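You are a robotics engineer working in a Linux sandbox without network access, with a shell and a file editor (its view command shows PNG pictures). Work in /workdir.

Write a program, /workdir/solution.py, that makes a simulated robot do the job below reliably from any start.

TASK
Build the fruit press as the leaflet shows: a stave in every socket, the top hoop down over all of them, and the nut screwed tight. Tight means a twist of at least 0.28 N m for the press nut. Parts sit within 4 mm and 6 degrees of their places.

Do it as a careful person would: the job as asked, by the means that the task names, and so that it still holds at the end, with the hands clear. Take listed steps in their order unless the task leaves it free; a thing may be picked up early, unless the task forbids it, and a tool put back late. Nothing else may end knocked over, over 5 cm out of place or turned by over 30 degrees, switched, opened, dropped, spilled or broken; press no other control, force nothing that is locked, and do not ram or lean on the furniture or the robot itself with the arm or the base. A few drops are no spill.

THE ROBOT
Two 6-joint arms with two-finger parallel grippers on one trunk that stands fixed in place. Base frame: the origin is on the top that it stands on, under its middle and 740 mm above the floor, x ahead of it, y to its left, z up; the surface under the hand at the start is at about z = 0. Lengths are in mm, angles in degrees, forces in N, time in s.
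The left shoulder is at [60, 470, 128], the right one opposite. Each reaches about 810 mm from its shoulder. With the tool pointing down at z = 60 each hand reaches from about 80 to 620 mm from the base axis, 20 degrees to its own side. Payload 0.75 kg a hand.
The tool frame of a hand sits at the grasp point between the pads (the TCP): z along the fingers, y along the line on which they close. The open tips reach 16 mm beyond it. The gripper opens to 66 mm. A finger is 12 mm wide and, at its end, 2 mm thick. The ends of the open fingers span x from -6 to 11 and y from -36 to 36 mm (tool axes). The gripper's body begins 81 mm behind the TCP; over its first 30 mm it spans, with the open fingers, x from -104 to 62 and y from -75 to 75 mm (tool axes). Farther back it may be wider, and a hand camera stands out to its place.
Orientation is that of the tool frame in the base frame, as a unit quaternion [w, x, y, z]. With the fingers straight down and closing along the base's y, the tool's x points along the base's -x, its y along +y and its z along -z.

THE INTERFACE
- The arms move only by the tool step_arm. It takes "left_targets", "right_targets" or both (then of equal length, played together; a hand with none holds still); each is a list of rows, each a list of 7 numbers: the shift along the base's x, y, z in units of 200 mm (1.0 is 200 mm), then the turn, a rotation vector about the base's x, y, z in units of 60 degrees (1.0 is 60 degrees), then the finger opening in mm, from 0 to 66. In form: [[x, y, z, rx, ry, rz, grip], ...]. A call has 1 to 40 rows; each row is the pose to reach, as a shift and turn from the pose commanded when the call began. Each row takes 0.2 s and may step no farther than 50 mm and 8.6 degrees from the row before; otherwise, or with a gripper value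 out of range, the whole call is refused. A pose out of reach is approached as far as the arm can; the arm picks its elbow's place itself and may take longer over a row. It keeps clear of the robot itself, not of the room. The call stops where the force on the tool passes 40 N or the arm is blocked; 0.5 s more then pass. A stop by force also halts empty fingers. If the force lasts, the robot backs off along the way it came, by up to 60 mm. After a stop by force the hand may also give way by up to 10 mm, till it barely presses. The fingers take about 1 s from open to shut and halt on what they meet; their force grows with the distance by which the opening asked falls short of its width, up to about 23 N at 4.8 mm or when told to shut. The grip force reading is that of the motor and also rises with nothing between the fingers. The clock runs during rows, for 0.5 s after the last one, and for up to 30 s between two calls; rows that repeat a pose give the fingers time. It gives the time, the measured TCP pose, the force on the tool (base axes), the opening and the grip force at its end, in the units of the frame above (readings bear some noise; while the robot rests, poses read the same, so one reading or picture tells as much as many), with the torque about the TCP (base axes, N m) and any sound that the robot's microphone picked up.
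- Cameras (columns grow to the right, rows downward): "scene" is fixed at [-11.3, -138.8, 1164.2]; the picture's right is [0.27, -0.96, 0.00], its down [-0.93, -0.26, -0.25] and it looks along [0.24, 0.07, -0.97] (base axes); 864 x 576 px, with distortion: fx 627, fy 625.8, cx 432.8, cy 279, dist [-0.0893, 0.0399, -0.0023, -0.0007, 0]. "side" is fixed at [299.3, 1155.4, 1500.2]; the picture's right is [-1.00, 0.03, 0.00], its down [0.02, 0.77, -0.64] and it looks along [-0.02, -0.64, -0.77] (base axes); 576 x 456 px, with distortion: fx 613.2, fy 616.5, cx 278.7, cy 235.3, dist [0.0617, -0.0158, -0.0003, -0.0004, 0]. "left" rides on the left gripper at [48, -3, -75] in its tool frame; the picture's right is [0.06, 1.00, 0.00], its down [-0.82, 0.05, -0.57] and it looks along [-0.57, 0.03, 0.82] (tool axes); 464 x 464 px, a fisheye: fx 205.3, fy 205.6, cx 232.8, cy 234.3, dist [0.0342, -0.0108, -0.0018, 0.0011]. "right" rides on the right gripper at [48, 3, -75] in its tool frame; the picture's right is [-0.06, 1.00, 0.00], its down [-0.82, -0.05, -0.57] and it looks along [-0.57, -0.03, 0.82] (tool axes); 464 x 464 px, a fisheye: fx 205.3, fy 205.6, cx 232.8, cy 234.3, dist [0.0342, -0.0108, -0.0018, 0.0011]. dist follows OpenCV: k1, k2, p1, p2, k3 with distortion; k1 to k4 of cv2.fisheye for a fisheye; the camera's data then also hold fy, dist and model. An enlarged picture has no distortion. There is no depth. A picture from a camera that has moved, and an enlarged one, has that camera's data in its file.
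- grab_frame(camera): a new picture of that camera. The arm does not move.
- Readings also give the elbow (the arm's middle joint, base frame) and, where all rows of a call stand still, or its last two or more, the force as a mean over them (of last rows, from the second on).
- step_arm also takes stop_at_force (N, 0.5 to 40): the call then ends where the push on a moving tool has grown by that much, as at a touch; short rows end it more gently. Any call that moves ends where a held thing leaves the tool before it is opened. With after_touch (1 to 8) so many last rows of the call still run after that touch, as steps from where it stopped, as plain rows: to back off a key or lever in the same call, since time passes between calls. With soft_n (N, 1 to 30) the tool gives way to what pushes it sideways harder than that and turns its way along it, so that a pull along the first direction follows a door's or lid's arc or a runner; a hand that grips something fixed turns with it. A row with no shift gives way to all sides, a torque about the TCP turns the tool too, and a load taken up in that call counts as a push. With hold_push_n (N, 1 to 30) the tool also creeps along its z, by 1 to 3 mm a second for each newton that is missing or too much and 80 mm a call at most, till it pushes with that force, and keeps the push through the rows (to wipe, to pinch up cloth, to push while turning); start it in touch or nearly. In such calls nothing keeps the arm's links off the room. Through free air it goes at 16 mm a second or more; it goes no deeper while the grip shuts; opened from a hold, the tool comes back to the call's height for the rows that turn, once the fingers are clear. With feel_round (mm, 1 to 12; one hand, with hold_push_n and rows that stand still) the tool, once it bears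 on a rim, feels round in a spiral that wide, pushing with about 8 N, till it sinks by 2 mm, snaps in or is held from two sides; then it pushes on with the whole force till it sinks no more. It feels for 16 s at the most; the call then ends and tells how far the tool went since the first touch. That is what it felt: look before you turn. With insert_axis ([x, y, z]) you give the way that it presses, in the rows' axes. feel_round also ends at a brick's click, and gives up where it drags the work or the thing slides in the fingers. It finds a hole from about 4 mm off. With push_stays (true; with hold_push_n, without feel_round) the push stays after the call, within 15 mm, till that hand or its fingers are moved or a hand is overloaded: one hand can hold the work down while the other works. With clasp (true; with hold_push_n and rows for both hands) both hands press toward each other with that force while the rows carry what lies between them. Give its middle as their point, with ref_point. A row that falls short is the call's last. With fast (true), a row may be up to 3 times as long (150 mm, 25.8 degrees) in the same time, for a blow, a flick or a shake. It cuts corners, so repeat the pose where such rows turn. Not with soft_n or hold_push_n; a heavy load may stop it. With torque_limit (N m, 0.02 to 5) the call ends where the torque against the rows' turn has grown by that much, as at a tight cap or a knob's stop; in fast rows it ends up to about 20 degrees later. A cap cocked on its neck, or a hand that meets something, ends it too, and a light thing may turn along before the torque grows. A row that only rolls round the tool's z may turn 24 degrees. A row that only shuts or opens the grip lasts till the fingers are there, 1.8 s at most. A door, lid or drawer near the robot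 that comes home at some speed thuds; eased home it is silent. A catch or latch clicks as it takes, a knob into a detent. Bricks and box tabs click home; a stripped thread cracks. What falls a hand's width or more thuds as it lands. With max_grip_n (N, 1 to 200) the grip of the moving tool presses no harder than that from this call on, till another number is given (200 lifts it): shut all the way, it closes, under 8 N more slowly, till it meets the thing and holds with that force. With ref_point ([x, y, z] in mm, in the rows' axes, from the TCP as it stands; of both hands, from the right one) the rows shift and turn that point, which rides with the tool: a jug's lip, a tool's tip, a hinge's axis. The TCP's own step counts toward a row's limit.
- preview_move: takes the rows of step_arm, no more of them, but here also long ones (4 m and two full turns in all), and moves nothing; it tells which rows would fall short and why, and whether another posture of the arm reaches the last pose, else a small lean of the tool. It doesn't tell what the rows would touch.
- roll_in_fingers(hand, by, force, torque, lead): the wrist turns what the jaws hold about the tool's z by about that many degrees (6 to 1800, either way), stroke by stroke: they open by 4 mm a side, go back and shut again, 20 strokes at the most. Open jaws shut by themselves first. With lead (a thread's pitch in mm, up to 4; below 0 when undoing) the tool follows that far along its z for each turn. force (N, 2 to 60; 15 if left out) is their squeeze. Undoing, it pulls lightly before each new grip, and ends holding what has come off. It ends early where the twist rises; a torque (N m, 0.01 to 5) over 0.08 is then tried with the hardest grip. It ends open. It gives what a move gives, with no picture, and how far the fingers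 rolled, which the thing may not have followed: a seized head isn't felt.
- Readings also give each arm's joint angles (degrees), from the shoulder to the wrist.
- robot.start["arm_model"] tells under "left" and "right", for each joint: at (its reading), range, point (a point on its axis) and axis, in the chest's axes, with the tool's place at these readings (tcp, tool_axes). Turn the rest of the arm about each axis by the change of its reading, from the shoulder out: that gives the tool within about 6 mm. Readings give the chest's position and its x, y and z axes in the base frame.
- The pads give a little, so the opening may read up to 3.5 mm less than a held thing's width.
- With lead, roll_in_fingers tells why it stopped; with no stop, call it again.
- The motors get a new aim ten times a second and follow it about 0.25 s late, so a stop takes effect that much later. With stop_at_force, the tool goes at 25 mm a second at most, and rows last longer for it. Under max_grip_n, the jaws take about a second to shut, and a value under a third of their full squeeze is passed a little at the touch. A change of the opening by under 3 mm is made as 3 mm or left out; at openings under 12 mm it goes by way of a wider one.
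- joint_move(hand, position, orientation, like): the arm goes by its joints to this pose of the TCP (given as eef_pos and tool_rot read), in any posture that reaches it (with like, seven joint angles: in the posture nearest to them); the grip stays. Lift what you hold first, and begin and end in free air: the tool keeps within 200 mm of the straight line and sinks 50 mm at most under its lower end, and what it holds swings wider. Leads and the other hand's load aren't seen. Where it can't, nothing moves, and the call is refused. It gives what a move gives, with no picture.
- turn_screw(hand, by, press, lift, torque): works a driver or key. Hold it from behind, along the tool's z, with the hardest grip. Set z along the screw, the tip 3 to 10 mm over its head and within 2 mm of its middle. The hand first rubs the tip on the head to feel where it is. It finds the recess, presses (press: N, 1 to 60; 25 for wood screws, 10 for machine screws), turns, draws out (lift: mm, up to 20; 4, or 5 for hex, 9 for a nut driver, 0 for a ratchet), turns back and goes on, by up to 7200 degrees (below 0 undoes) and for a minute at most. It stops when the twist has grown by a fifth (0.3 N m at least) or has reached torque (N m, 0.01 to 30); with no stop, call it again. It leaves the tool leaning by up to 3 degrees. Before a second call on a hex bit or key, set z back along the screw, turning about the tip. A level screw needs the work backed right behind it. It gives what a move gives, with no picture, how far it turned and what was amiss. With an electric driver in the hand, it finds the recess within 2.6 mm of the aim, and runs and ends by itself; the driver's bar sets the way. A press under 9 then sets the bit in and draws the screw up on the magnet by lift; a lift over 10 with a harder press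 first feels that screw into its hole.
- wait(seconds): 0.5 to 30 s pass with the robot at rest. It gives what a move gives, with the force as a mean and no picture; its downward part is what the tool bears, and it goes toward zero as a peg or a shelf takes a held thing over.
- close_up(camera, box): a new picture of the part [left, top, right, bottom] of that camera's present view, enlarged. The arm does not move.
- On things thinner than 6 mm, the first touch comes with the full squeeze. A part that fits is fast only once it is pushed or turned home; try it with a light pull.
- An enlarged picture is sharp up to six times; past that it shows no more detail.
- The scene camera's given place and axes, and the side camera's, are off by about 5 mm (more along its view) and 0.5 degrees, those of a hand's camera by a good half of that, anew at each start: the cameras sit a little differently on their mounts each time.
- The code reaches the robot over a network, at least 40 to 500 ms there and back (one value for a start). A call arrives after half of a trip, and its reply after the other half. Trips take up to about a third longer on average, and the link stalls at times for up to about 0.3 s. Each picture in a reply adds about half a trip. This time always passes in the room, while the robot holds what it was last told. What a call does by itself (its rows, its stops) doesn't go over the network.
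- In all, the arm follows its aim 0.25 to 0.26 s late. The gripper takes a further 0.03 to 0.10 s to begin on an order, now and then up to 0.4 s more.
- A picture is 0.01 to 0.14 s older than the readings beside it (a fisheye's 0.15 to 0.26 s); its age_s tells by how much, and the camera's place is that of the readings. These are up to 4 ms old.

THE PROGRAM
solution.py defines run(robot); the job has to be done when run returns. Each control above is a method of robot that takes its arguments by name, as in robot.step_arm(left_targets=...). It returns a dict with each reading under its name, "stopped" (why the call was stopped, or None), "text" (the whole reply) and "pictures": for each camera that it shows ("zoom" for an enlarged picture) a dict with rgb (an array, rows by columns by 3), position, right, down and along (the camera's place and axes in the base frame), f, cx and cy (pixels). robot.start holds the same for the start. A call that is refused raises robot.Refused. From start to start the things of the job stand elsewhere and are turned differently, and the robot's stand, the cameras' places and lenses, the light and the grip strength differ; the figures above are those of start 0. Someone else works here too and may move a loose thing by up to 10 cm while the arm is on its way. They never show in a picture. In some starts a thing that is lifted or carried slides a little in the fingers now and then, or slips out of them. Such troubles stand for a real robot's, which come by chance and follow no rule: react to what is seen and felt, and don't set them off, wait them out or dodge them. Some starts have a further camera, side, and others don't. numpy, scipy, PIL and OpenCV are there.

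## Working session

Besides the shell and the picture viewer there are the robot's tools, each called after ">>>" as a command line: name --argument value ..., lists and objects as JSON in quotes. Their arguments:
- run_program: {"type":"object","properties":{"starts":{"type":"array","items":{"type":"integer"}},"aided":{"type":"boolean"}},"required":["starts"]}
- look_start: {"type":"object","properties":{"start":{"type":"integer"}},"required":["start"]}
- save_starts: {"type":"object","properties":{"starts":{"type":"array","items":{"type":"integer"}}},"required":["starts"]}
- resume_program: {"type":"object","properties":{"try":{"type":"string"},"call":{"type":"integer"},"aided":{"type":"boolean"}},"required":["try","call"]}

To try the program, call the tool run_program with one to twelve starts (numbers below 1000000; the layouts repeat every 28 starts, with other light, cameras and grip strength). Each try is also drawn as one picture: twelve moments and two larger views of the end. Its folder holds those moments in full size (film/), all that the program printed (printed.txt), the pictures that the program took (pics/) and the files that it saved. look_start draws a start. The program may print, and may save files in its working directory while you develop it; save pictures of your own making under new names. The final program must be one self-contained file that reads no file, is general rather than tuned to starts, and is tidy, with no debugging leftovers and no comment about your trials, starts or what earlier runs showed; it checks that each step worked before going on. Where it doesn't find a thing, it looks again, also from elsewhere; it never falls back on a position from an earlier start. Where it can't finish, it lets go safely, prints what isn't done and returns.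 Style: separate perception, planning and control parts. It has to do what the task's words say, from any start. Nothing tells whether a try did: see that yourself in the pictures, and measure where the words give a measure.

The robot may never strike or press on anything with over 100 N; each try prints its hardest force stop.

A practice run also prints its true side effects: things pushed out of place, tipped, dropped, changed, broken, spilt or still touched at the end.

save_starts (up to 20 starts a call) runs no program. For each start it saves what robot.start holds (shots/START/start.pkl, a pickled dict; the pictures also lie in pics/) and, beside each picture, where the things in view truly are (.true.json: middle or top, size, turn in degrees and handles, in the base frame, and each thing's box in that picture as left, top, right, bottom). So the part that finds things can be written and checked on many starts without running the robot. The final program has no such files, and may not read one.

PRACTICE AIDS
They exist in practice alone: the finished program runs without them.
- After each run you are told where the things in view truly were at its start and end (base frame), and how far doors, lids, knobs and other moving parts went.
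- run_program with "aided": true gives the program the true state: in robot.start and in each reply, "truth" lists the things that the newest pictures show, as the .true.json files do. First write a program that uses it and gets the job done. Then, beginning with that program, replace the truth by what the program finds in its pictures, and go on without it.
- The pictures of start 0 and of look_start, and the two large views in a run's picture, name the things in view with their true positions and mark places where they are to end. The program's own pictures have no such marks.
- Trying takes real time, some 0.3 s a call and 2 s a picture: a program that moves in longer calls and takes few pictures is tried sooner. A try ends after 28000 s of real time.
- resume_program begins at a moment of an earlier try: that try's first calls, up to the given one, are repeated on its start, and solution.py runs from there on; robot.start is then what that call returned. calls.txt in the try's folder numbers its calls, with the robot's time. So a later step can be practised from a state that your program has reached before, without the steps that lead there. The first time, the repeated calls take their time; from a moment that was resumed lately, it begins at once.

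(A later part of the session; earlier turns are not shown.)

```bash
cd /workdir && cat src/30_kinematics.py src/40_camera.py
```

```text
# =============================================================================
# Kinematics
# =============================================================================

UPPER_ARM = np.array([60.0, 0.0, 300.0])
FOREARM = 300.0
WRIST_TO_TCP = 199.7
JOINT_LOW = np.array([-175.0, -104.0, 2.0, -175.0, -105.0, -175.0])
JOINT_HIGH = np.array([175.0, 70.0, 178.0, 175.0, 126.0, 175.0])
FINGERS_DOWN = np.diag([-1.0, 1.0, -1.0])


def loads(q):
    """How hard the arm's weight pulls on each joint, as a share of the most."""
    upper, fore = np.sin(np.radians([q[1] + 11.3, q[1] + q[2]]))
    hand = (about_y(q[1] + q[2]) @ about_z(q[3]) @ about_y(q[4]))[:, 2]
    return np.array([0, 0.55 * upper + 0.4 * fore + 0.12 * hand[0], fore + 0.3 * hand[0], -fore * hand[1], hand[0], 0])


class Linkage:
    """The nominal arm.  Joints: waist, shoulder, elbow, forearm roll, wrist pitch, tool roll."""

    def __init__(self, shoulder):
        self.shoulder = np.asarray(shoulder, float)

    def frames(self, q):
        """Elbow, wrist and tool pose."""
        R = about_z(q[0]) @ about_y(q[1])
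        elbow = self.shoulder + R @ UPPER_ARM
        R = R @ about_y(q[2])
        wrist = elbow + R[:, 2] * FOREARM
        R = R @ about_z(q[3]) @ about_y(q[4]) @ about_z(q[5])
        return elbow, wrist, pose(wrist + R[:, 2] * WRIST_TO_TCP, R)

    def tool(self, q):
        return self.frames(q)[2]

    def joints(self, T):
        """The elbow-up, wrist-down posture for a tool pose; None beyond its reach."""
        wrist = T[:3, 3] - T[:3, 2] * WRIST_TO_TCP - self.shoulder
        upper, kink = norm(UPPER_ARM), np.arctan2(UPPER_ARM[0], UPPER_ARM[2])
        cosine = (wrist @ wrist - upper ** 2 - FOREARM ** 2) / (2 * upper * FOREARM)
        if abs(cosine) > 1:
            return None
        bend = np.arccos(cosine)
        lean = (np.arctan2(norm(wrist[:2]), wrist[2])
                - np.arctan2(FOREARM * np.sin(bend), upper + FOREARM * np.cos(bend)))
        arm = [heading(wrist), np.degrees(lean - kink), np.degrees(bend + kink)]
        M = (about_z(arm[0]) @ about_y(arm[1] + arm[2])).T @ T[:3, :3]
        return np.array(arm + [heading(M[:, 2]), np.degrees(np.arccos(np.clip(M[2, 2], -1, 1))),
                               heading([-M[2, 0], M[2, 1]])])

    def room(self, q):
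        """How many degrees a posture stays from the joints' ends, a straight elbow or wrist, and the forearm."""
        if q is None:
            return -1.0
        forearm = (about_y(q[4]) @ about_z(q[5]))[2] * -1
        block_to_forearm = np.degrees(np.arccos(forearm @ unit((-1, 0, 1))))
        return min((q - JOINT_LOW).min(), (JOINT_HIGH - q).min(), q[2] - 28, q[4] - 12, 110 - abs(q[3]), block_to_forearm - 25)

    def jacobian(self, q, point=None):
        """Step of the tool (turn, then shift of the point) for a degree of each joint."""
        T = self.tool(q)
        point = T[:3, 3] if point is None else point
        return np.stack([step_between(T, self.tool(q + d * 0.01), point) * 100 for d in np.eye(6)], 1)

    def rows_between(self, start, goal):
        """Evenly spaced postures up to the goal, near enough to each other to be rows."""
        for count in itertools.count(1):
            postures = np.linspace(start, goal, count + 1)
            tools = [self.tool(q) for q in postures]
            steps = np.array([step_between(A, B, A[:3, 3]) for A, B in zip(tools, tools[1:])])
            rolls_only = np.abs(goal - start)[:5].max() < 1e-6
            if norm(steps[:, :3]).max() < (23 if rolls_only else 8.4) and norm(steps[:, 3:]).max() < 48:
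                return postures[1:]


class Calibration:
    """Where the tool and its camera truly are for given joint readings.

    The unknowns are the joints' offsets, their sag under the arm's weight, the
    camera's seat on the gripper and the shoulder's place in the room.  They are
    fitted to what the camera has seen of the press.  What is left over at the
    latest sighting is kept as a local correction.
    """

    SPREAD = np.r_[[2.0] * 6, [0.7] * 4, [0.4] * 3, [0.4] * 3, [0.5] * 3, [10.0, 10.0, 3.0]]
    USUAL = np.r_[[0.0] * 6, 0.0, 1.0, 0.0, 0.0, [0.0] * 12]
    SCATTER = np.diag([0.12] * 3 + [0.4] * 3) ** 2

    def __init__(self, linkage, mount):
        self.linkage, self.seat = linkage, mount
        self.values = self.USUAL.copy()
        self.sightings = []
        self.local = np.eye(4)

    @property
    def is_made(self):
        return len(self.sightings) > 3

    def mount(self, values=None):
        values = self.values if values is None else values
        return nudged(self.seat, values[10:16], np.array([0, 0, 16]))

    def stand(self, values):
        return nudged(np.eye(4), values[16:], self.linkage.shoulder)

    @staticmethod
    def bend(q, values):
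        return values[:6] + np.r_[0, values[6:10], 0] * loads(q)

    def modelled(self, q, values):
        return self.stand(values) @ self.linkage.tool(q + self.bend(q, values))

    def tool(self, q):
        return self.local @ self.modelled(q, self.values)

    def joints(self, T):
        """The readings at which the tool is truly at T; None beyond its reach."""
        bent = self.linkage.joints(inverse(self.local @ self.stand(self.values)) @ T)
        return None if bent is None else bent - self.bend(bent - self.bend(bent, self.values), self.values)

    def add_sighting(self, q, camera, information, pivot):
        """The camera's pose was measured, with this information on a step about the pivot."""
        covariance = np.linalg.inv(information + 1e-4 * np.eye(6)) + self.SCATTER
        self.sightings.append((q, camera, np.linalg.cholesky(np.linalg.inv(covariance)).T, pivot))
        self.sightings = self.sightings[:6] + self.sightings[6:][-14:]

        def misfit(values):
            mount = self.mount(values)
            errors = [root @ step_between(seen, self.modelled(q, values) @ mount, pivot)
                      for q, seen, root, pivot in self.sightings]
            return np.concatenate([(values - self.USUAL) / self.SPREAD] + [e / (1 + e @ e / 30) ** 0.25 for e in errors])

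        self.values = least_squares(misfit, self.values, x_scale=self.SPREAD, max_nfev=8).x
        self.local = camera @ inverse(self.modelled(q, self.values) @ self.mount())
# =============================================================================
# Perception: pictures and the fit of a shape to their edges
# =============================================================================

class View:
    """A picture with its lens and the pose of its camera (x right, y down, z ahead)."""

    def __init__(self, picture):
        u, _, vt = np.linalg.svd(np.stack([picture["right"], picture["down"], picture["along"]], 1))
        self.camera = pose(picture["position"], u @ vt)
        self.image = np.asarray(picture["rgb"], np.float32)
        self.size = np.array(self.image.shape[1::-1])
        self.focal = np.array([picture["f"], picture.get("fy", picture["f"])])
        self.centre = np.array([picture["cx"], picture["cy"]])
        self.lens, self.distortion = picture.get("model"), picture.get("dist")
        self.screens, self.fields = [], {}

    @property
    def eye(self):
        return self.camera[:3, 3]

    def table(self):
        return table_colour(self)

    def pixels(self, points):
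        local = (np.asarray(points, float) - self.eye) @ self.camera[:3, :3]
        if self.lens == "fisheye":
            off = norm(local[..., :2]) + 1e-9
            angle = np.arctan2(off, local[..., 2]).clip(0, 1.7)
            bent = angle * np.polyval(np.r_[self.distortion[::-1], 1.0], angle ** 2)
            flat = local[..., :2] * (bent / off)[..., None]
        else:
            flat = local[..., :2] / np.maximum(local[..., 2:], 1e-3)
            if self.lens == "radial":
                k1, k2, p1, p2, k3 = self.distortion
                x, y = flat[..., 0], flat[..., 1]
                r2 = np.minimum(x * x + y * y, 2.0)
                gain = 1 + r2 * (k1 + r2 * (k2 + r2 * k3))
                flat = np.stack([x * gain + 2 * p1 * x * y + p2 * (r2 + 2 * x * x),
                                 y * gain + 2 * p2 * x * y + p1 * (r2 + 2 * y * y)], -1)
        return flat * self.focal + self.centre

    def rays(self, pixels):
        """Directions of pixels in the camera's frame, for a lens without distortion."""
        flat = (np.asarray(pixels, float) - self.centre) / self.focal
        return unit(np.concatenate([flat, np.ones_like(flat[..., :1])], -1))

    def shows(self, pixels, margin=3):
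        inside = (pixels > margin).all(-1) & (pixels < self.size - 1 - margin).all(-1)
        if self.lens == "fisheye":
            inside &= norm(pixels - self.centre) < self.size[0] / 2 - 4 - margin
        return inside

    def sample(self, pixels, image=None):
        flat = np.asarray(pixels, np.float32).clip(-1e4, 1e4)
        count = flat.size // 2
        grid = np.resize(flat, (count // 512 + 1, 512, 2))
        values = cv2.remap(self.image if image is None else image, grid, None, cv2.INTER_LINEAR, borderMode=cv2.BORDER_REPLICATE)
        return values.reshape(-1, *values.shape[2:])[:count].reshape(flat.shape[:-1] + values.shape[2:])

    def hidden(self, points, others=(), grow=1.5):
        """Which points lie behind the gripper or behind other (shape, pose) pairs."""
        hidden = np.zeros(len(points), bool)
        for shape, T in [*self.screens, *others]:
            back = inverse(T)
            hidden |= shape.hides(carry(back, points), carry(back, self.eye), grow)
        return hidden

    def box_round(self, points):
        """The box of the picture's own shape that holds the points."""
        pixels = self.pixels(points)
        low, high = np.maximum(pixels.min(0) - 8, 0), np.minimum(pixels.max(0) + 8, self.size)
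        half = self.size / 2 * np.clip(((high - low) / self.size).max(), 1 / 6, 0.8)
        middle = np.clip((low + high) / 2, half, self.size - half)
        return [int(v) for v in np.r_[middle - half, middle + half]]

    def scale_at(self, point):
        """Pixels to the mm."""
        across = unit(np.cross(point - self.eye, self.camera[:3, 1]))
        return float(norm(self.pixels(point + across) - self.pixels(point)))


def visible_edges(view, shape, T, others=()):
    """The shape's edge samples that show in the view, with their pixels and normals there."""
    eye = carry(inverse(T), view.eye)
    edges = shape.edges_from(eye)
    edges = edges[~shape.hides(edges[:, 0], eye, -0.25)]
    points = carry(T, edges[:, 0])
    pixels = view.pixels(points)
    along = view.pixels(carry(T, edges[:, 0] + 0.1 * edges[:, 1])) - pixels
    normals = unit(along[:, ::-1] * [1, -1])
    darker = view.pixels(carry(T, edges[:, 0] + 0.1 * edges[:, 2])) - pixels
    normals[(darker * normals).sum(1) < 0] *= -1
    keep = view.shows(pixels) & ~view.hidden(points, others)
    return edges[keep], pixels[keep], normals[keep]


def contrast(change, brightness):
    """How strongly a change of colour shows; hue counts more than shade."""
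    shade = change.mean(-1, keepdims=True)
    return np.sqrt(shade[..., 0] ** 2 + 1.5 * ((change - shade) ** 2).sum(-1)) / (brightness + 25)


def edge_peaks(view, pixels, normals, signed, reach):
    """Places and strengths of the edges that are met along the normals."""
    offsets = np.arange(-reach - 1, reach + 1.01, 0.5)
    line = pixels[:, None] + normals[:, None] * offsets[None, :, None]
    aside = (normals[:, ::-1] * [1, -1])[:, None]
    profile = sum(view.sample(line + k * aside) for k in (-1, 0, 1)) / 3
    change = 2 * np.gradient(profile, axis=1)
    brightness = profile.mean((1, 2))[:, None]
    strength = np.where(signed[:, None], -change[..., 0] / (brightness + 25), contrast(change, brightness))
    before, here, after = strength[:, :-2], strength[:, 1:-1], strength[:, 2:]
    peak = (here >= before) & (here > after) & (here > 0.02)
    places = offsets[1:-1] + 0.25 * (before - after) / np.minimum(before - 2 * here + after, -1e-9)
    return np.where(peak, places, 0), np.where(peak, np.minimum(here, 0.4), 0)


class Fit:
    """A shape's pose, the share of its edges that agree, and the information on a step about the pivot."""

    def __init__(self, T, support=0.0, count=0, information=np.zeros((6, 6))):
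        self.pose, self.support, self.count, self.information = T, support, count, information


def fit_shape(view, shape, start, spread, reach, others=(), pivot=None, expected=None):
    """Moves the shape until its edges lie on those of the picture.

    spread gives the likely step (three turns, three shifts) from the expected
    pose, reach how many pixels off the start may be.
    """
    expected = start if expected is None else expected
    pivot = expected[:3, 3] if pivot is None else pivot
    prior = np.diag(1 / np.square(spread))
    step = step_between(expected, start, pivot)
    reaches = [reach]
    while reaches[-1] > 2.5:
        reaches.append(max(2.0, 0.5 * reaches[-1]))
    for reach in reaches + [2.0]:
        edges, pixels, normals = visible_edges(view, shape, nudged(expected, step, pivot), others)
        if len(edges) < 12:
            return Fit(start)
        places, strengths = edge_peaks(view, pixels, normals, edges[:, 2].any(1), np.ceil(reach))

        def offsets(trial):
            return ((view.pixels(carry(nudged(expected, trial, pivot), edges[:, 0])) - pixels) * normals).sum(1)

        slopes = np.stack([offsets(step + d * 0.01) * 100 for d in np.eye(6)], 1)
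        change, rows = np.zeros(6), np.arange(len(edges))
        for width in reach * np.array([0.8, 0.6, 0.45, 0.35]):
            misses = places - (slopes @ change)[:, None]
            best = (np.sqrt(strengths) * np.exp(-0.5 * (misses / (1.4 * width)) ** 2)).argmax(1)
            miss, strength = misses[rows, best], strengths[rows, best]
            weights = np.minimum(strength / 0.08, 1) / (1 + (miss / width) ** 2) ** 2 / max(1.0, width / 2) ** 2
            information = slopes.T @ (slopes * weights[:, None])
            change += np.linalg.solve(information + prior, slopes.T @ (weights * miss) - prior @ (step + change))
        step = step + change
    agree = (np.abs(miss) < 1.0) & (strength > 0.025)
    return Fit(nudged(expected, step, pivot), agree.mean(), int(agree.sum()), information)
```

```bash
cd /workdir && cat src/42_search.py src/50_planning.py
```

```text
# =============================================================================
# Perception: finding things
# =============================================================================

BINS = 8
SEEN, SURE = 0.5, 0.75


def edge_fields(image):
    """For each of a few directions of an edge's normal, how near each pixel is to such an edge."""
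    image = cv2.GaussianBlur(image, (0, 0), 0.6)
    dx, dy = cv2.Sobel(image, -1, 1, 0) / 8, cv2.Sobel(image, -1, 0, 1) / 8
    brightness = cv2.blur(image.mean(2), (7, 7))
    ways = [(float(np.cos(a)), float(np.sin(a))) for a in np.arange(BINS) * np.pi / BINS]
    strengths = [contrast(dx * x + dy * y, brightness) for x, y in ways]
    strongest = np.max(strengths, axis=0)
    fields = []
    for (x, y), strength in zip(np.round(ways).astype(int), strengths):
        across = np.zeros((3, 3), np.uint8)
        across[1, 1] = across[1 + y, 1 + x] = across[1 - y, 1 - x] = 1
        crest = (strength >= cv2.dilate(strength, across)) & (strength > 0.94 * strongest)
        marks = (np.clip((strength - 0.012) / 0.06, 0, 1) * crest).astype(np.float32)
        fields.append(cv2.GaussianBlur(cv2.dilate(marks, np.ones((3, 3))), (0, 0), 0.9))
    return np.array(fields)


def direction_bins(normals):
    return np.round(np.arctan2(normals[..., 1], normals[..., 0]) / np.pi * BINS).astype(int) % BINS


def agreement(view, shrink, points, normals):
    """Mean nearness to an edge of the shrunk picture, for each row of points."""
    level = max(0, round(2 * np.log2(shrink)))
    size = np.round(view.size / 2 ** (level / 2)).astype(int)
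    if level not in view.fields:
        view.fields[level] = edge_fields(cv2.resize(view.image, size, interpolation=cv2.INTER_AREA))
    pixels = view.pixels(points)
    x, y = np.moveaxis(((pixels + 0.5) * size / view.size).astype(int).clip(0, size - 1), -1, 0)
    return np.where(view.shows(pixels, 0), view.fields[level][direction_bins(normals), y, x], 0.25).mean(-1)


def thinned(array, count):
    return array[np.linspace(0, len(array) - 1, min(count, len(array))).astype(int)]


def home_in(view, shape, start, spread, others=(), pivot=None):
    """The pose within about twice the spread (three turns, three shifts) whose edges agree best."""
    rng = np.random.default_rng(0)
    pivot = start[:3, 3] if pivot is None else pivot
    edges, _, normals = visible_edges(view, shape, start, others)
    if len(edges) < 12:
        return start, 0.0
    points, normals = carry(start, thinned(edges[:, 0], 160)) - pivot, thinned(normals, 160)
    middle = points.mean(0) + pivot
    lever = np.radians(norm(points).mean())
    spread, scale = np.asarray(spread, float), view.scale_at(middle)
    steps = np.r_[np.zeros((1, 6)), rng.normal(size=(2500, 6)) * spread]
    blur = max(spread[3:].max() / 3, 1.5 / scale)
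    while True:
        for _ in range(2):
            turns = Rotation.from_rotvec(steps[:, :3], degrees=True).as_matrix()
            moved = points @ turns.transpose(0, 2, 1) + (pivot + steps[:, 3:])[:, None]
            scores = agreement(view, blur * scale / 1.5, moved, normals)
            order = np.argsort(0.004 * ((steps / spread) ** 2).sum(1) - scores)[:40]
            best, score = steps[order[0]], scores[order[0]]
            jitter = rng.normal(size=(40, 16, 6)) * np.minimum(spread / 2, 0.5 * blur / np.r_[[lever] * 3, 1, 1, 1])
            jitter[:, :, 3:] += rng.normal(size=(40, 16, 1)) * np.minimum(spread[3:] / 2, 1.5 * blur) * unit(middle - view.eye)
            jitter[:, 0] = 0
            steps = (steps[order][:, None] + jitter).reshape(-1, 6)
        if blur * scale < 3.2:
            return nudged(start, best, pivot), score
        blur /= 2


def measure(view, shape, start, spread, others=(), pivot=None):
    """Finds the shape near the start pose and fits it closely."""
    near, _ = home_in(view, shape, start, spread, others, pivot)
    return fit_shape(view, shape, near, spread, 4, others, pivot, expected=start)


def table_grid(x_range, y_range, step):
    x, y = np.meshgrid(np.arange(*x_range, step), np.arange(*y_range, step))
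    return np.stack([x, y, 0.0 * x], -1)


def table_colour(view):
    """The usual colour of the table top in this picture."""
    pixels = view.pixels(table_grid((0, 600), (-600, 600), 12))
    colours = view.sample(pixels[view.shows(pixels)])
    warmth = np.log((colours[:, 0] + 6) / (colours[:, 2] + 6))
    colours = colours[warmth <= np.median(warmth)]
    return np.median(colours[colours.sum(1) >= np.percentile(colours.sum(1), 30)], axis=0)


def likeness(colours, table, ranges):
    """From 0 to 1: how well colours fall into ranges of warmth, greenness and lightness."""
    red, green, blue = np.moveaxis(np.log((colours + 6) / (table + 6)), -1, 0)
    features = red - blue, green - (red + blue) / 2, (red + green + blue) / 3
    outside = sum((np.maximum(np.maximum(low - value, value - high), 0) / slack) ** 2
                  for value, (low, high), slack in zip(features, ranges, (0.12, 0.04, 0.2)))
    return np.exp(-0.5 * outside)


def colour_match(view, kind, T):
    points = carry(T, kind.faces)
    pixels = view.pixels(points)
    seen = view.shows(pixels) & ~view.hidden(points)
    return float(np.where(seen, likeness(view.sample(pixels), view.table, kind.colour), 0.3).mean())


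def sweep(view, kind, area):
    """Likely poses of a thing that stands on the table within the area's x and y ranges, the likeliest first.

    The picture is laid flat at the heights of the thing's upper edges and faces,
    where trying every place is a matter of shifting it.
    """
    edges = kind.shape.edges[np.abs(kind.shape.edges[:, 1, 2]) < 0.1]
    for eye in circle(400, 1000, 4):
        edges = edges[~kind.shape.hides(edges[:, 0], eye, -0.25)]
    edges = thinned(edges, 80)
    size = norm(edges[:, 0, :2]).max()
    step = float(np.clip(size / 25, 2.0, 8))
    rim = int(size / step) + 2
    grid = table_grid(*[(low - rim * step, high + rim * step) for low, high in area], step)
    rows, columns = np.array(grid.shape[:2]) - 2 * rim
    smooth = cv2.GaussianBlur(view.image, (0, 0), 0.35 * step * view.scale_at(grid.mean((0, 1))))

    @functools.cache
    def laid(level):
        pixels = view.pixels(grid + UP * 10 * level)
        return view.sample(pixels, smooth), view.shows(pixels)

    @functools.cache
    def fields(level):
        return np.where(laid(level)[1], edge_fields(laid(level)[0]), np.float32(0.25))

    @functools.cache
    def colour(level):
        return np.where(laid(level)[1], likeness(laid(level)[0], view.table, kind.colour), 0.3).astype(np.float32)

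    def gathered(points, layer):
        total = np.zeros((rows, columns), np.float32)
        for i, (x, y, level) in enumerate(np.round(points / (step, step, 10)).astype(int)):
            total += layer(i, level)[rim + y:rim + y + rows, rim + x:rim + x + columns]
        return total / len(points)

    best, yaws = np.zeros((2, rows, columns), np.float32)
    for yaw in np.arange(0, kind.period or 1, np.degrees(2.5 * step / size)):
        R = about_z(yaw)
        bins = direction_bins(np.cross(edges[:, 1] @ R.T, UP))
        scores = (gathered(edges[:, 0] @ R.T, lambda i, level: fields(level)[bins[i]])
                  * np.sqrt(gathered(kind.faces @ R.T, lambda i, level: colour(level))))
        yaws[scores > best] = yaw
        best = np.maximum(best, scores)
    while best.max() > 0.12:
        row, column = np.unravel_index(best.argmax(), best.shape)
        yield upright(*grid[rim + row, rim + column], yaws[row, column])
        cv2.circle(best, (int(column), int(row)), rim // 2, 0, -1)


def candidates(view, kind, area, possible=lambda T: True):
    """Possible poses at which the picture may show such a thing on the table, the surest first."""
    poses = itertools.islice(filter(possible, itertools.islice(sweep(view, kind, area), 40)), 5)
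    fits = [measure(view, kind.shape, T, (0.4, 0.4, 3, 3, 3, 3)) for T in poses]
    scores = [fit.support * np.sqrt(colour_match(view, kind, fit.pose)) for fit in fits]
    return [fits[i].pose for i in np.argsort(scores)[::-1] if scores[i] > 0.15]


def fit_press(view, start, spread, yaws, others=()):
    """Fits the press by its round rims first, and then by its sockets and feet at the best of these yaws."""
    def worth(T):
        edges, _, normals = visible_edges(view, PRESS.shape, T, others)
        return agreement(view, 1.5, carry(T, edges[:, 0]), normals) + 0.05 * colour_match(view, FEET, T) if len(edges) else 0

    pivot = carry(start, (0, 0, 60))
    T = measure(view, RIMS, start, (*spread[:2], 0.01, *spread[3:]), others, pivot).pose
    T = max((T @ upright(0, 0, 0, yaw) for yaw in yaws), key=worth)
    return measure(view, PRESS.shape, T, (0.7, 0.7, 1, 1.5, 1.5, 3), others, pivot)


def seek_press(view, T, others):
    """Fits the press when the camera may be some centimetres and degrees off."""
    places = itertools.islice(sweep(view, PRESS, [(value - 70, value + 70) for value in T[:2, 3]]), 1)
    starts = [T] + [upright(*U[:2, 3], 0, yaw_of(T)) for U in places]
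    return max((fit_press(view, start, (3, 3, 0, 8, 8, 10), np.arange(-14, 15, 1.5), others) for start in starts),
               key=lambda fit: fit.support)


def confirm(view, enlarge, kind, start, lean=0.6, others=()):
    """The pose near the start at which an enlarged picture shows the thing, or None."""
    close = enlarge(carry(start, kind.shape.frame(10)))
    close.table = view.table
    if kind is PRESS:
        fit = fit_press(close, start, kind.spread(lean, 2, 2, 6), np.arange(-90, 90, 1.5))
    else:
        fit = measure(close, kind.shape, start, kind.spread(lean, 2, 2 + lean / 2, 6), others)
    return fit.pose if fit.support > 0.55 and fit.count > 40 and colour_match(close, kind, fit.pose) > 0.15 else None
# =============================================================================
# Planning: free ways for an arm
# =============================================================================

def skin(solid, spacing):
    """Points spread over a solid's surface."""
    if isinstance(solid, Tube):
        levels = np.linspace(solid.bottom, solid.top, int((solid.top - solid.bottom) / spacing) + 2)
        return np.concatenate([circle(radius, z, int(6.3 * radius / spacing) + 6)
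                               for radius in (solid.inner, solid.outer) if radius for z in levels])
    points = []
    for triangle in solid.corners[ConvexHull(solid.corners).simplices]:
        n = int(norm(triangle - np.roll(triangle, 1, 0)).max() / spacing) + 1
        points.append(np.array([(i, j, n - i - j) for i in range(n + 1) for j in range(n + 1 - i)]) / n @ triangle)
    points = np.concatenate(points)
    return points[np.unique(np.round(points / (0.6 * spacing)), axis=0, return_index=True)[1]]


HAND_BODY = Shape(box((-21, 21), (-77, 77), (-99, -74)), box((-34, 36), (-26, 26), (-135, -85)),
                  box((-22, 22), (-26, 26), (-215, -135)), box((25, 67), (-11, 11), (-92, -69)),
                  Hull([(x, y, z) for y in (-23, 23) for x, z in ((-53, -114), (-98, -92), (-109, -115), (-65, -137), (-34, -125))]))
PAD = np.array([3.4, 0.0, 11.0])
BODY_SKIN = np.concatenate([skin(solid, 11) for solid in HAND_BODY.solids])
FINGER_SKIN = np.concatenate([skin(solid, 4.5) for solid in finger_shape(1).solids])


def hand_skin(opening):
    return np.r_[FINGER_SKIN + np.outer(np.sign(FINGER_SKIN[:, 1]), (0, (opening - 1) / 2, 0)), BODY_SKIN]


@functools.cache
def part_skin(kind):
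    return np.concatenate([skin(solid, 8) for solid in kind.shape.solids])


@functools.cache
def footprint(kind):
    """The room on the table that a thing keeps from others."""
    points = (circle(101, 0, 24) if kind is PRESS else part_skin(kind))[:, :2]
    heights = -15, kind.shape.corners[:, 2].max() + 15
    return Shape(Hull([(*point, z) for point in points[ConvexHull(points).vertices] for z in heights]))


def limb(a, b, radius):
    """A rod from a to b, as a (shape, pose) pair."""
    z = unit(b - a)
    x = unit(np.cross(z, (0.31, 0.9, 0.3)))
    return Shape(Tube(0, radius, -0.6 * radius, norm(b - a) + 0.6 * radius)), pose(a, np.stack([x, np.cross(z, x), z], 1))


def arm_solids(linkage, q):
    elbow, wrist, tool = linkage.frames(q)
    return [limb(linkage.shoulder, elbow, 55), limb(elbow, wrist, 50), (HAND_BODY, tool), (finger_shape(66), tool)]


def fixtures(shoulders):
    """The camera mast and the feet of the arms."""
    mast = [(Shape(Tube(0, 49, 0, 58), Tube(0, 38, 58, 95)), np.eye(4)), limb(UP * 80, np.array([-180, 0, 680]), 21)]
    foot = Shape(Tube(0, 106, 0, 9), Tube(0, 66, 0, 80), Tube(0, 52, 80, 150), box((-190, 0), (-55, 55), (0, 60)))
    return mast + [(foot, upright(*shoulder[:2])) for shoulder in shoulders]


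def clearance(points, obstacles, radius=0.0):
    """How far balls round the points stay from the (shape, pose) pairs, up to 40 mm.  They may come right down to the table."""
    least = min(40.0 + radius, points[:, 2].min() + 8)
    for shape, T in obstacles:
        middle, size = shape.bounds
        near = points[norm(points - carry(T, middle)) < size + max(least, 0)]
        if len(near):
            least = min(least, shape.gap(carry(inverse(T), near)).min())
    return least - radius


def arm_clearance(arm, q, points, obstacles):
    """The clearance of the forearm and of points that ride with the tool."""
    T = arm.calibration.tool(q)
    forearm = np.linspace(arm.linkage.frames(q)[0], carry(T, UP * -WRIST_TO_TCP), 20)
    return min(clearance(carry(T, points), obstacles), clearance(forearm, obstacles, 35))


def leaning(arm, T, pivot, least=0):
    """The posture for the tool pose, with the hand leant back about the pivot as far as the reach asks."""
    axis = unit(np.cross(T[:3, 3] - arm.linkage.shoulder, UP))
    for lean in range(least, 70, 2):
        q = arm.calibration.joints(nudged(T, np.r_[axis * lean, 0, 0, 0], pivot))
        if arm.linkage.room(q) > (4 if lean else 1):
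            return q, lean
    raise Setback("a pose is out of reach")


def column(arm, q, height, point):
    """Postures from q on that lift a point of the tool straight up, slowly at first, as far as the arm can."""
    T = arm.calibration.tool(q)
    postures, risen, lean = [q], 0.0, 0
    while risen < height:
        risen = min(height, risen + np.clip(0.5 * risen, 5, 25))
        try:
            q, lean = leaning(arm, shifted(T, UP * risen), carry(T, point) + UP * risen, lean)
        except Setback:
            break
        postures.append(q)
    return postures


def swing(arm, start, goal):
    """Postures between two others, with all joints speeding up and slowing down together."""
    count = int(1.3 * len(arm.linkage.rows_between(start, goal))) + 2
    speeds = np.minimum(np.minimum(np.arange(count), np.arange(count)[::-1]) + 0.7, 2.5)
    return list(start + np.outer(np.cumsum(speeds) / speeds.sum(), goal - start))


def route(arm, goal, points, point, obstacles):
    """The lowest free way to a posture: up, across and down.

    The points, in the tool's frame, cover the hand and what it holds.
    """
    def room(postures):
        return min(arm_clearance(arm, q, points, obstacles) for q in postures)

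    ends = arm.q, goal
    lowest = [carry(arm.calibration.tool(q), points)[:, 2].min() for q in ends]
    snug = min(3.0, room(ends) - 1.5)
    ways = []
    for level in (65, 105, 140, 175, 215, 250, 290):
        up, down = [column(arm, q, level - low, point) for q, low in zip(ends, lowest)]
        across = swing(arm, up[-1], down[-1])
        ways.append((min(room(across) - 20, room(up + down) - snug), room(across), up[1:] + across + down[-2::-1]))
        if ways[-1][0] > 0:
            return ways[-1][2]
    _, gap, way = max(ways, key=lambda way: min(way[1], 25) + way[0])
    if gap < 3:
        raise Setback("there is no free way")
    return way


def overlook(arm, point, tilt=0, roll=0, side=0):
    """The posture in which the fingers point at a place from 200 mm higher up."""
    R = (about_z(heading(point - arm.linkage.shoulder)) @ turn((side, 0, 0)) @ about_y(-tilt) @ about_z(roll)
         @ FINGERS_DOWN)
    return leaning(arm, pose(point + R[:, 2] * 200 / R[2, 2], R), point)[0]


def spanner(arm, nut, height, roll=0.0):
    """The posture with the fingers' ends astride the nut's axis, at a height over its underside."""
    point = nut[:3, 3] + UP * height
    R = about_z(heading(point - arm.linkage.shoulder)) @ FINGERS_DOWN
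    return np.r_[leaning(arm, pose(point - R @ (0, 0, 6), R), point)[0][:5], roll]
```

```bash
cd /workdir && cat src/52_moves.py
```

```text
# =============================================================================
# Planning: what stands where, and which arm takes it how
# =============================================================================

RELAY_COST = 10.0
WORK_AREA = (110, 600), (-480, 481)
SAFE_AREA = (20, 620), (-560, 560)


class Grasp:
    """A way to hold a part, width thick there, with the opening to come with.

    The pads meet at the point and close along the direction across.  With a
    positive tilt the hand leans back to its camera's side.
    """

    def __init__(self, point, width, gape, across, tilt):
        R = about_z(across - 90) @ about_y(-tilt) @ FINGERS_DOWN
        self.tool = pose(np.asarray(point, float) - R @ PAD, R)
        self.width, self.gape, self.release = width, gape, width + 8
        self.cost = abs(tilt - 5) / (12 if tilt >= 0 else 8)


def grasps(point, width, gape, sides, tilts):
    return [Grasp(point, width, gape, across, tilt) for across in sides for tilt in tilts]


GRASPS = {
    STRAINER: grasps((0, 0, 10.5), 28, 56, [90], (-20, 0, 10, 20, 30)),
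    LOWER_HOOP: grasps((67, 0, 12), 3.2, 28, [0, 180], (0, 10, 20, 30, 40)),
    STAVE: grasps((0, 0, STAVE_LENGTH - 11), 10, 26, [0], (-50, -20, -10, 0, 10, 20, 30, 40, 50))
    + grasps((0, 0, STAVE_LENGTH - 7), 28, 44, [90], (20, 35))
    + grasps((2, 0, STAVE_LENGTH - 11), 28, 46, [90], (-60, -50))
    + grasps((-2, 0, STAVE_LENGTH - 11), 28, 46, [90], (50, 60)),
    TOP_HOOP: grasps((58.4, 0, 10), 20, 46, [0, 180], (0, 10, 20, 30, 40)),
    PLATE: grasps((0, 0, 20), 42, 66, [90], (-20, 0, 10, 20, 30)),
    BLOCK: grasps((0, 0, 31), 40, 66, [90], range(-40, 41, 10)),
    WASHER: grasps((0, 0, 6.5), 38, 62, [90], (-30, -15, 0, 10, 20, 30)),
    NUT: grasps((0, 0, 13), 32, 60, [90], range(-30, 31, 10)) + grasps((0, 0, 13), 32, 60, [60, 120], (-20, 0, 20)),
}


class Thing:
    """A thing with its pose, if that is known, and the seat that it is at, if any."""

    def __init__(self, kind, seat=None):
        self.kind, self.seat = kind, seat
        self.pose = self.last_pose = None
        self.fitted = self.handled = False


class Seat:
    """A place for a part on the press or a rack, or else on the table.  From the height entry on, its way down is guided."""

    def __init__(self, kind, base, offset, entry=0.0):
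        self.kind, self.base, self.offset = kind, base, offset
        self.depth = entry - offset[2, 3]
        self.on_spindle = entry == SPINDLE_TOP
        self.period = 0 if kind is NUT or not base else kind.period

    @property
    def pose(self):
        return self.base.pose @ self.offset if self.base else self.offset

    def misfit(self, T):
        """How far a pose is off this seat: above 1 it does not sit properly."""
        off = inverse(self.pose) @ T
        yaw = wrap(yaw_of(off), self.period) if self.period else 0
        side = norm(carry(off, self.kind.shape.bounds[0])[:2])
        return max(side / 4, off[2, 3] / 4.5, lean_of(off) / (4.5 if self.kind is STAVE else 3), abs(yaw) / 3.5)

    def holds(self, T):
        """Whether a part at this pose has passed the entry."""
        off = inverse(self.pose) @ T
        return norm(off[:2, 3]) < 5 and off[2, 3] < max(self.depth - 5, 2.5)


def leaflet_steps(press):
    """The seats, step by step."""
    def seat(kind, z, entry=SPINDLE_TOP, yaw=0.0, radius=0.0):
        return Seat(kind, press, upright(0, 0, z, yaw) @ upright(radius, 0), entry)

    staves = [seat(STAVE, FLOOR, SOCKET_TOP + 2, 36 * k, STAVE_CIRCLE) for k in range(-2, 8)]
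    return [[seat(STRAINER, FLOOR)], [seat(LOWER_HOOP, 62, COLLAR_TOP + 1)], staves[:5], staves[5:],
            [seat(TOP_HOOP, 134.5, FLOOR + STAVE_LENGTH)], [seat(PLATE, 55)], [seat(BLOCK, 80, yaw=90)], [seat(BLOCK, 119)],
            [seat(WASHER, 158)], [seat(NUT, THREAD_START)]]


class World:
    """What is known of the things on the table."""

    def __init__(self, arms):
        self.arms = arms
        self.fixed = fixtures([arm.linkage.shoulder for arm in arms])
        self.things = [Thing(kind) for kind in STOCK]
        self.press = self.things[0]
        self.steps = leaflet_steps(self.press)
        self.seats = [seat for step in self.steps for seat in step]
        self.mishaps = collections.Counter()

    def place(self, thing, T):
        """Notes where a thing stands.  A rack that is newly found brings its staves."""
        if thing.kind is RACK:
            thing.kind = EMPTY_RACK
            for x in RACK_SLOTS:
                self.seats.append(Seat(STAVE, thing, upright(x, 0, RACK_FLOOR), RACK_TOP))
                self.things.append(Thing(STAVE, self.seats[-1]))
        elif thing.kind is EMPTY_RACK and thing.pose is None:
            T = max(turned(T, 180), key=lambda U: U[:3, 0] @ thing.last_pose[:3, 0])
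        for rider in self.riders(thing):
            rider.pose = T @ (rider.seat.offset if rider.pose is None else inverse(thing.pose) @ rider.pose)
        thing.pose = T

    def lose(self, thing):
        """Forgets where a thing is, along with what it carries."""
        for other in [thing, *self.riders(thing)]:
            other.last_pose, other.pose = other.pose, None
        thing.seat = None

    def riders(self, base):
        return [thing for thing in self.things if thing.seat and thing.seat.base is base]

    def missing(self, *kinds):
        return [thing for thing in self.things if thing.pose is None and not thing.seat and thing.kind in kinds]

    def outline(self, thing):
        """The shape by which a thing shows in a picture, and what may hide it."""
        if thing.kind is not EMPTY_RACK:
            return thing.kind.shape, self.obstacles(thing)
        staves = self.riders(thing)
        return rack_shape(tuple(stave.seat.offset[0, 3] for stave in staves)), self.obstacles(thing, *staves)

    def known(self, *without):
        return [thing for thing in self.things if thing.pose is not None and thing not in without]

    def standing(self, *without):
        return [(thing.kind.shape, thing.pose) for thing in self.known(*without)]

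    def obstacles(self, *without):
        return self.fixed + self.standing(*without)

    def has_room(self, kind, T):
        """Whether a thing could stand there beside those that are known."""
        taken = [(footprint(thing.kind), thing.pose) for thing in self.known()]
        return clearance(carry(T, np.r_[thinned(part_skin(kind), 200), [UP]]), self.fixed + taken) > -8

    def occupant(self, seat):
        return next((thing for thing in self.things if thing.seat is seat), None)

    def filled(self, seat):
        return any(thing.seat is seat and thing.fitted for thing in self.things)

    def vacant(self, kind):
        return [seat for seat in self.seats if seat.kind is kind and seat.base.pose is not None and not self.occupant(seat)]


class Stance:
    """One way to have a part in the hand at some place: its pose, turned as suits the arm, and how far short the hand stops."""

    def __init__(self, cost=np.inf, T=None, drop=0.0):
        self.cost, self.pose, self.drop = cost, T, drop


def strain(arm, T):
    """How awkward a tool pose is for the arm."""
    q = arm.calibration.joints(T) if T[2, 2] < -0.3 else None
    room = arm.linkage.room(q)
    return np.inf if room < 3 else 20 / room + (q[3] / 50) ** 2 + (q[5] / 100) ** 2


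def best_stance(arm, poses, G, rise, opening, obstacles, drops=(0,)):
    """The easiest stance with the tool at G in a part at one of the poses, from which it can go straight up by rise."""
    strains = [strain(arm, T @ G) for T in poses]
    strains = [max(low, strain(arm, shifted(T @ G, UP * rise))) if low < np.inf else low for low, T in zip(strains, poses)]
    points, best = hand_skin(opening), Stance()
    for i in np.argsort(strains):
        for drop in drops:
            if strains[i] + drop / 25 >= best.cost:
                break
            q = arm.calibration.joints(shifted(poses[i] @ G, UP * drop))
            gap = 0 if q is None else arm_clearance(arm, q, points, obstacles)
            cost = strains[i] + drop / 25 + max(0, 7 - gap) ** 2 / 8
            if gap > 1.5 and cost < best.cost:
                best = Stance(cost, poses[i], drop)
    return best


def turned(T, period):
    return [T @ upright(0, 0, 0, yaw) for yaw in np.arange(0, 360, period or 15)]


def takings(world, thing, T):
    """For each arm and grasp, the stance in which to take a part from the pose T."""
    obstacles, poses = world.obstacles(thing), turned(T, thing.kind.period)
    if thing.kind is STAVE:
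        poses += [U @ pose(UP * STAVE_LENGTH, about_y(180)) for U in poses]
    return {(arm, grasp): best_stance(arm, poses, grasp.tool, 35, grasp.gape, obstacles)
            for arm in world.arms for grasp in GRASPS[thing.kind]}


def leaving(arm, seat, G, opening, obstacles, poses=None):
    """The stance in which to leave a part at a seat.  Along a guide it may slide the last of the way by itself."""
    drops = np.arange(0, max(min(seat.depth - 9, 75), 5) + 1, 6 if seat.depth > 30 else 2.5) if seat.base else (0,)
    return best_stance(arm, poses or turned(seat.pose, seat.period), G, max(35, seat.depth + 10), opening, obstacles, drops)


def leavings(world, seat, *without):
    """For each arm and grasp, the stance in which to leave a part at a seat."""
    obstacles = world.obstacles(world.occupant(seat), *without)
    return {(arm, grasp): leaving(arm, seat, grasp.tool, grasp.release, obstacles)
            for arm in world.arms for grasp in GRASPS[seat.kind]}


def vantage(world, arm, T):
    """The tool pose near T from which the press and the top of its spindle show best past the hand and its load."""
    def worth(U):
        view = arm.fisheye
        view.camera = U @ arm.calibration.mount()
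        view.screens = [(finger_shape(arm.width), U), (arm.load.kind.shape, U @ arm.in_hand)]
        top = carry(world.press.pose, circle(9, SPINDLE_TOP))
        clear = (view.shows(view.pixels(top), 15) & ~view.hidden(top)).mean()
        return len(visible_edges(view, PRESS.shape, world.press.pose, world.standing(world.press))[0]) + 600 * clear

    ahead = unit(T[:3, 0] * (1, 1, 0))
    shifts = [-ahead * a + np.cross(ahead, UP) * b for a in (0, 25, 40, 55) for b in (-50, -25, 0, 25, 50)]
    return shifted(T, max(shifts, key=lambda shift: worth(shifted(T, shift)) - 3 * norm(shift)))


class Move:
    """The cheapest way to carry a thing to a seat with one arm and one grasp."""

    def __init__(self, world, thing, seat, takes, leaves):
        costs = {way: way[1].cost + takes[way].cost + leaves[way].cost + 2 * world.mishaps[way] for way in takes}
        self.arm, self.grasp = way = min(costs, key=costs.get)
        self.thing, self.seat, self.cost, self.take, self.leave = thing, seat, costs[way], takes[way], leaves[way]


def spare_seats(world, thing, worth):
    """Free places where a part can be set down to be taken anew; on the table, those of the greatest worth."""
    if thing.kind is STAVE:
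        return world.vacant(STAVE)
    return table_seats(world, thing, worth)


def table_seats(world, thing, worth):
    spots = table_grid(*WORK_AREA, 30).reshape(-1, 3)
    radius, obstacles = thing.kind.shape.bounds[1], world.obstacles(thing)
    probe = np.r_[circle(radius, 12, 24), circle(radius / 2, 12)]
    free = (spot for spot in sorted(spots, key=worth, reverse=True) if clearance(spot + probe, obstacles) > 19.9)
    return [Seat(thing.kind, None, pose(spot)) for spot in itertools.islice(free, 0, 12, 2)]


def relay(world, thing, seat, takes, leaves):
    """The first of the cheapest two moves that bring a thing to a seat by way of another place, and their cost."""
    shoulders = [min(stances, key=lambda way: stances[way].cost)[0].linkage.shoulder for stances in (takes, leaves)]
    options = [(None, np.inf)]
    for station in spare_seats(world, thing, lambda spot: -sum(abs(norm((spot - s)[:2]) - 380) ** 3 for s in shoulders)):
        first = Move(world, thing, station, takes, leavings(world, station, thing))
        if station is not seat and first.cost < np.inf:
            second = Move(world, thing, seat, takings(world, thing, first.leave.pose), leaves)
            options.append((first, first.cost + second.cost + RELAY_COST / 2))
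    return min(options, key=lambda option: option[1])


class Shove:
    """A push with shut fingers: the tool starts at G in the thing's frame and goes by the shift."""

    def __init__(self, cost, arm, thing, G, shift):
        self.cost, self.arm, self.thing, self.G, self.shift = cost, arm, thing, G, shift


def shoves(world, thing):
    """The pushes that bring a part from where it cannot be taken to where it can."""
    obstacles, body = world.obstacles(thing), carry(thing.pose, part_skin(thing.kind))
    middle, snug = body.mean(0), min(4.0, clearance(body, obstacles)) - 1
    tools = [about_z(aside) @ about_y(-28) @ about_z(roll) @ FINGERS_DOWN
             for aside in (-55, -30, 0, 30, 55) for roll in range(0, 360, 30)]
    height = max(5.0, body[:, 2].max() / 3)
    long_side = heading(np.linalg.eigh(np.cov(body[:, :2].T))[1][:, 1])
    yaws = [yaw for yaw in range(0, 360, 15) if not thing.kind.period or abs(wrap(yaw, 90)) < 20]
    for yaw, length in itertools.product(yaws, (55, 85)):
        line = upright(*middle[:2], 0, long_side + yaw)
        shift, points = line[:3, 0] * length, carry(inverse(line), body)
        met = points[(np.abs(points[:, 1]) < 6) & (points[:, 2] > 4), 0]
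        if (not len(met) or not all(low < value < high for value, (low, high) in zip(middle + shift, SAFE_AREA))
                or min(clearance(body + shift * share, obstacles) for share in (0.25, 0.5, 0.75, 1)) < snug):
            continue
        ease = min(stance.cost for stance in takings(world, thing, shifted(thing.pose, shift)).values())
        shift = line[:3, 0] * (length + 12)
        for arm, R in itertools.product(world.arms, tools) if ease < RELAY_COST else ():
            G = pose(np.array([met.min() - 12, 0, height]) - R @ (PAD[0], 0, 16), R)
            cost = ease + length / 100 + best_stance(arm, [line], G, 35, 0, world.obstacles()).cost
            for share in (0.5, 1) if cost < np.inf else ():
                cost += best_stance(arm, [shifted(line, shift * share)], G, 35, 0, obstacles).cost
            if cost < np.inf:
                yield Shove(cost, arm, thing, inverse(thing.pose) @ line @ G, shift)


def loose_takings(world, seats):
    """The takings of the parts that could fill these seats; one that sits badly in one of them comes alone."""
    loose = [thing for thing in world.known() if thing.kind is seats[0].kind and not thing.fitted]
    return {thing: takings(world, thing, thing.pose) for thing in [t for t in loose if t.seat in seats] or loose}


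def direct_move(world, seat, takes, leaves):
    return min((Move(world, thing, seat, takes[thing], leaves) for thing in takes), key=lambda move: move.cost)


def hardest(world, seats):
    """The seat to fill next: the hardest, while there is most choice of parts and of places to hand them over."""
    takes = len(seats) > 1 and loose_takings(world, seats)
    return max(seats, key=lambda seat: direct_move(world, seat, takes, leavings(world, seat)).cost) if takes else seats[0]


def next_move(world, seat):
    """The move that brings a part to the seat, or else the first of two, or else a shove."""
    takes, leaves = loose_takings(world, [seat]), leavings(world, seat)
    if not takes:
        raise Setback(f"no {seat.kind.name} is to be seen")
    move = direct_move(world, seat, takes, leaves)
    options = [(move, move.cost)]
    if move.cost > RELAY_COST:
        thing = min(takes, key=lambda thing: min(stance.cost + way[1].cost for way, stance in takes[thing].items()))
        if any(stance.cost < np.inf for stance in takes[thing].values()):
            options.append(relay(world, thing, seat, takes[thing], leaves))
        elif not thing.seat:
            options += [(shove, shove.cost) for shove in shoves(world, thing)]
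    move, cost = min(options, key=lambda option: option[1])
    if cost == np.inf:
        raise Setback(f"no arm can bring the {seat.kind.name} to its place")
    return move
```

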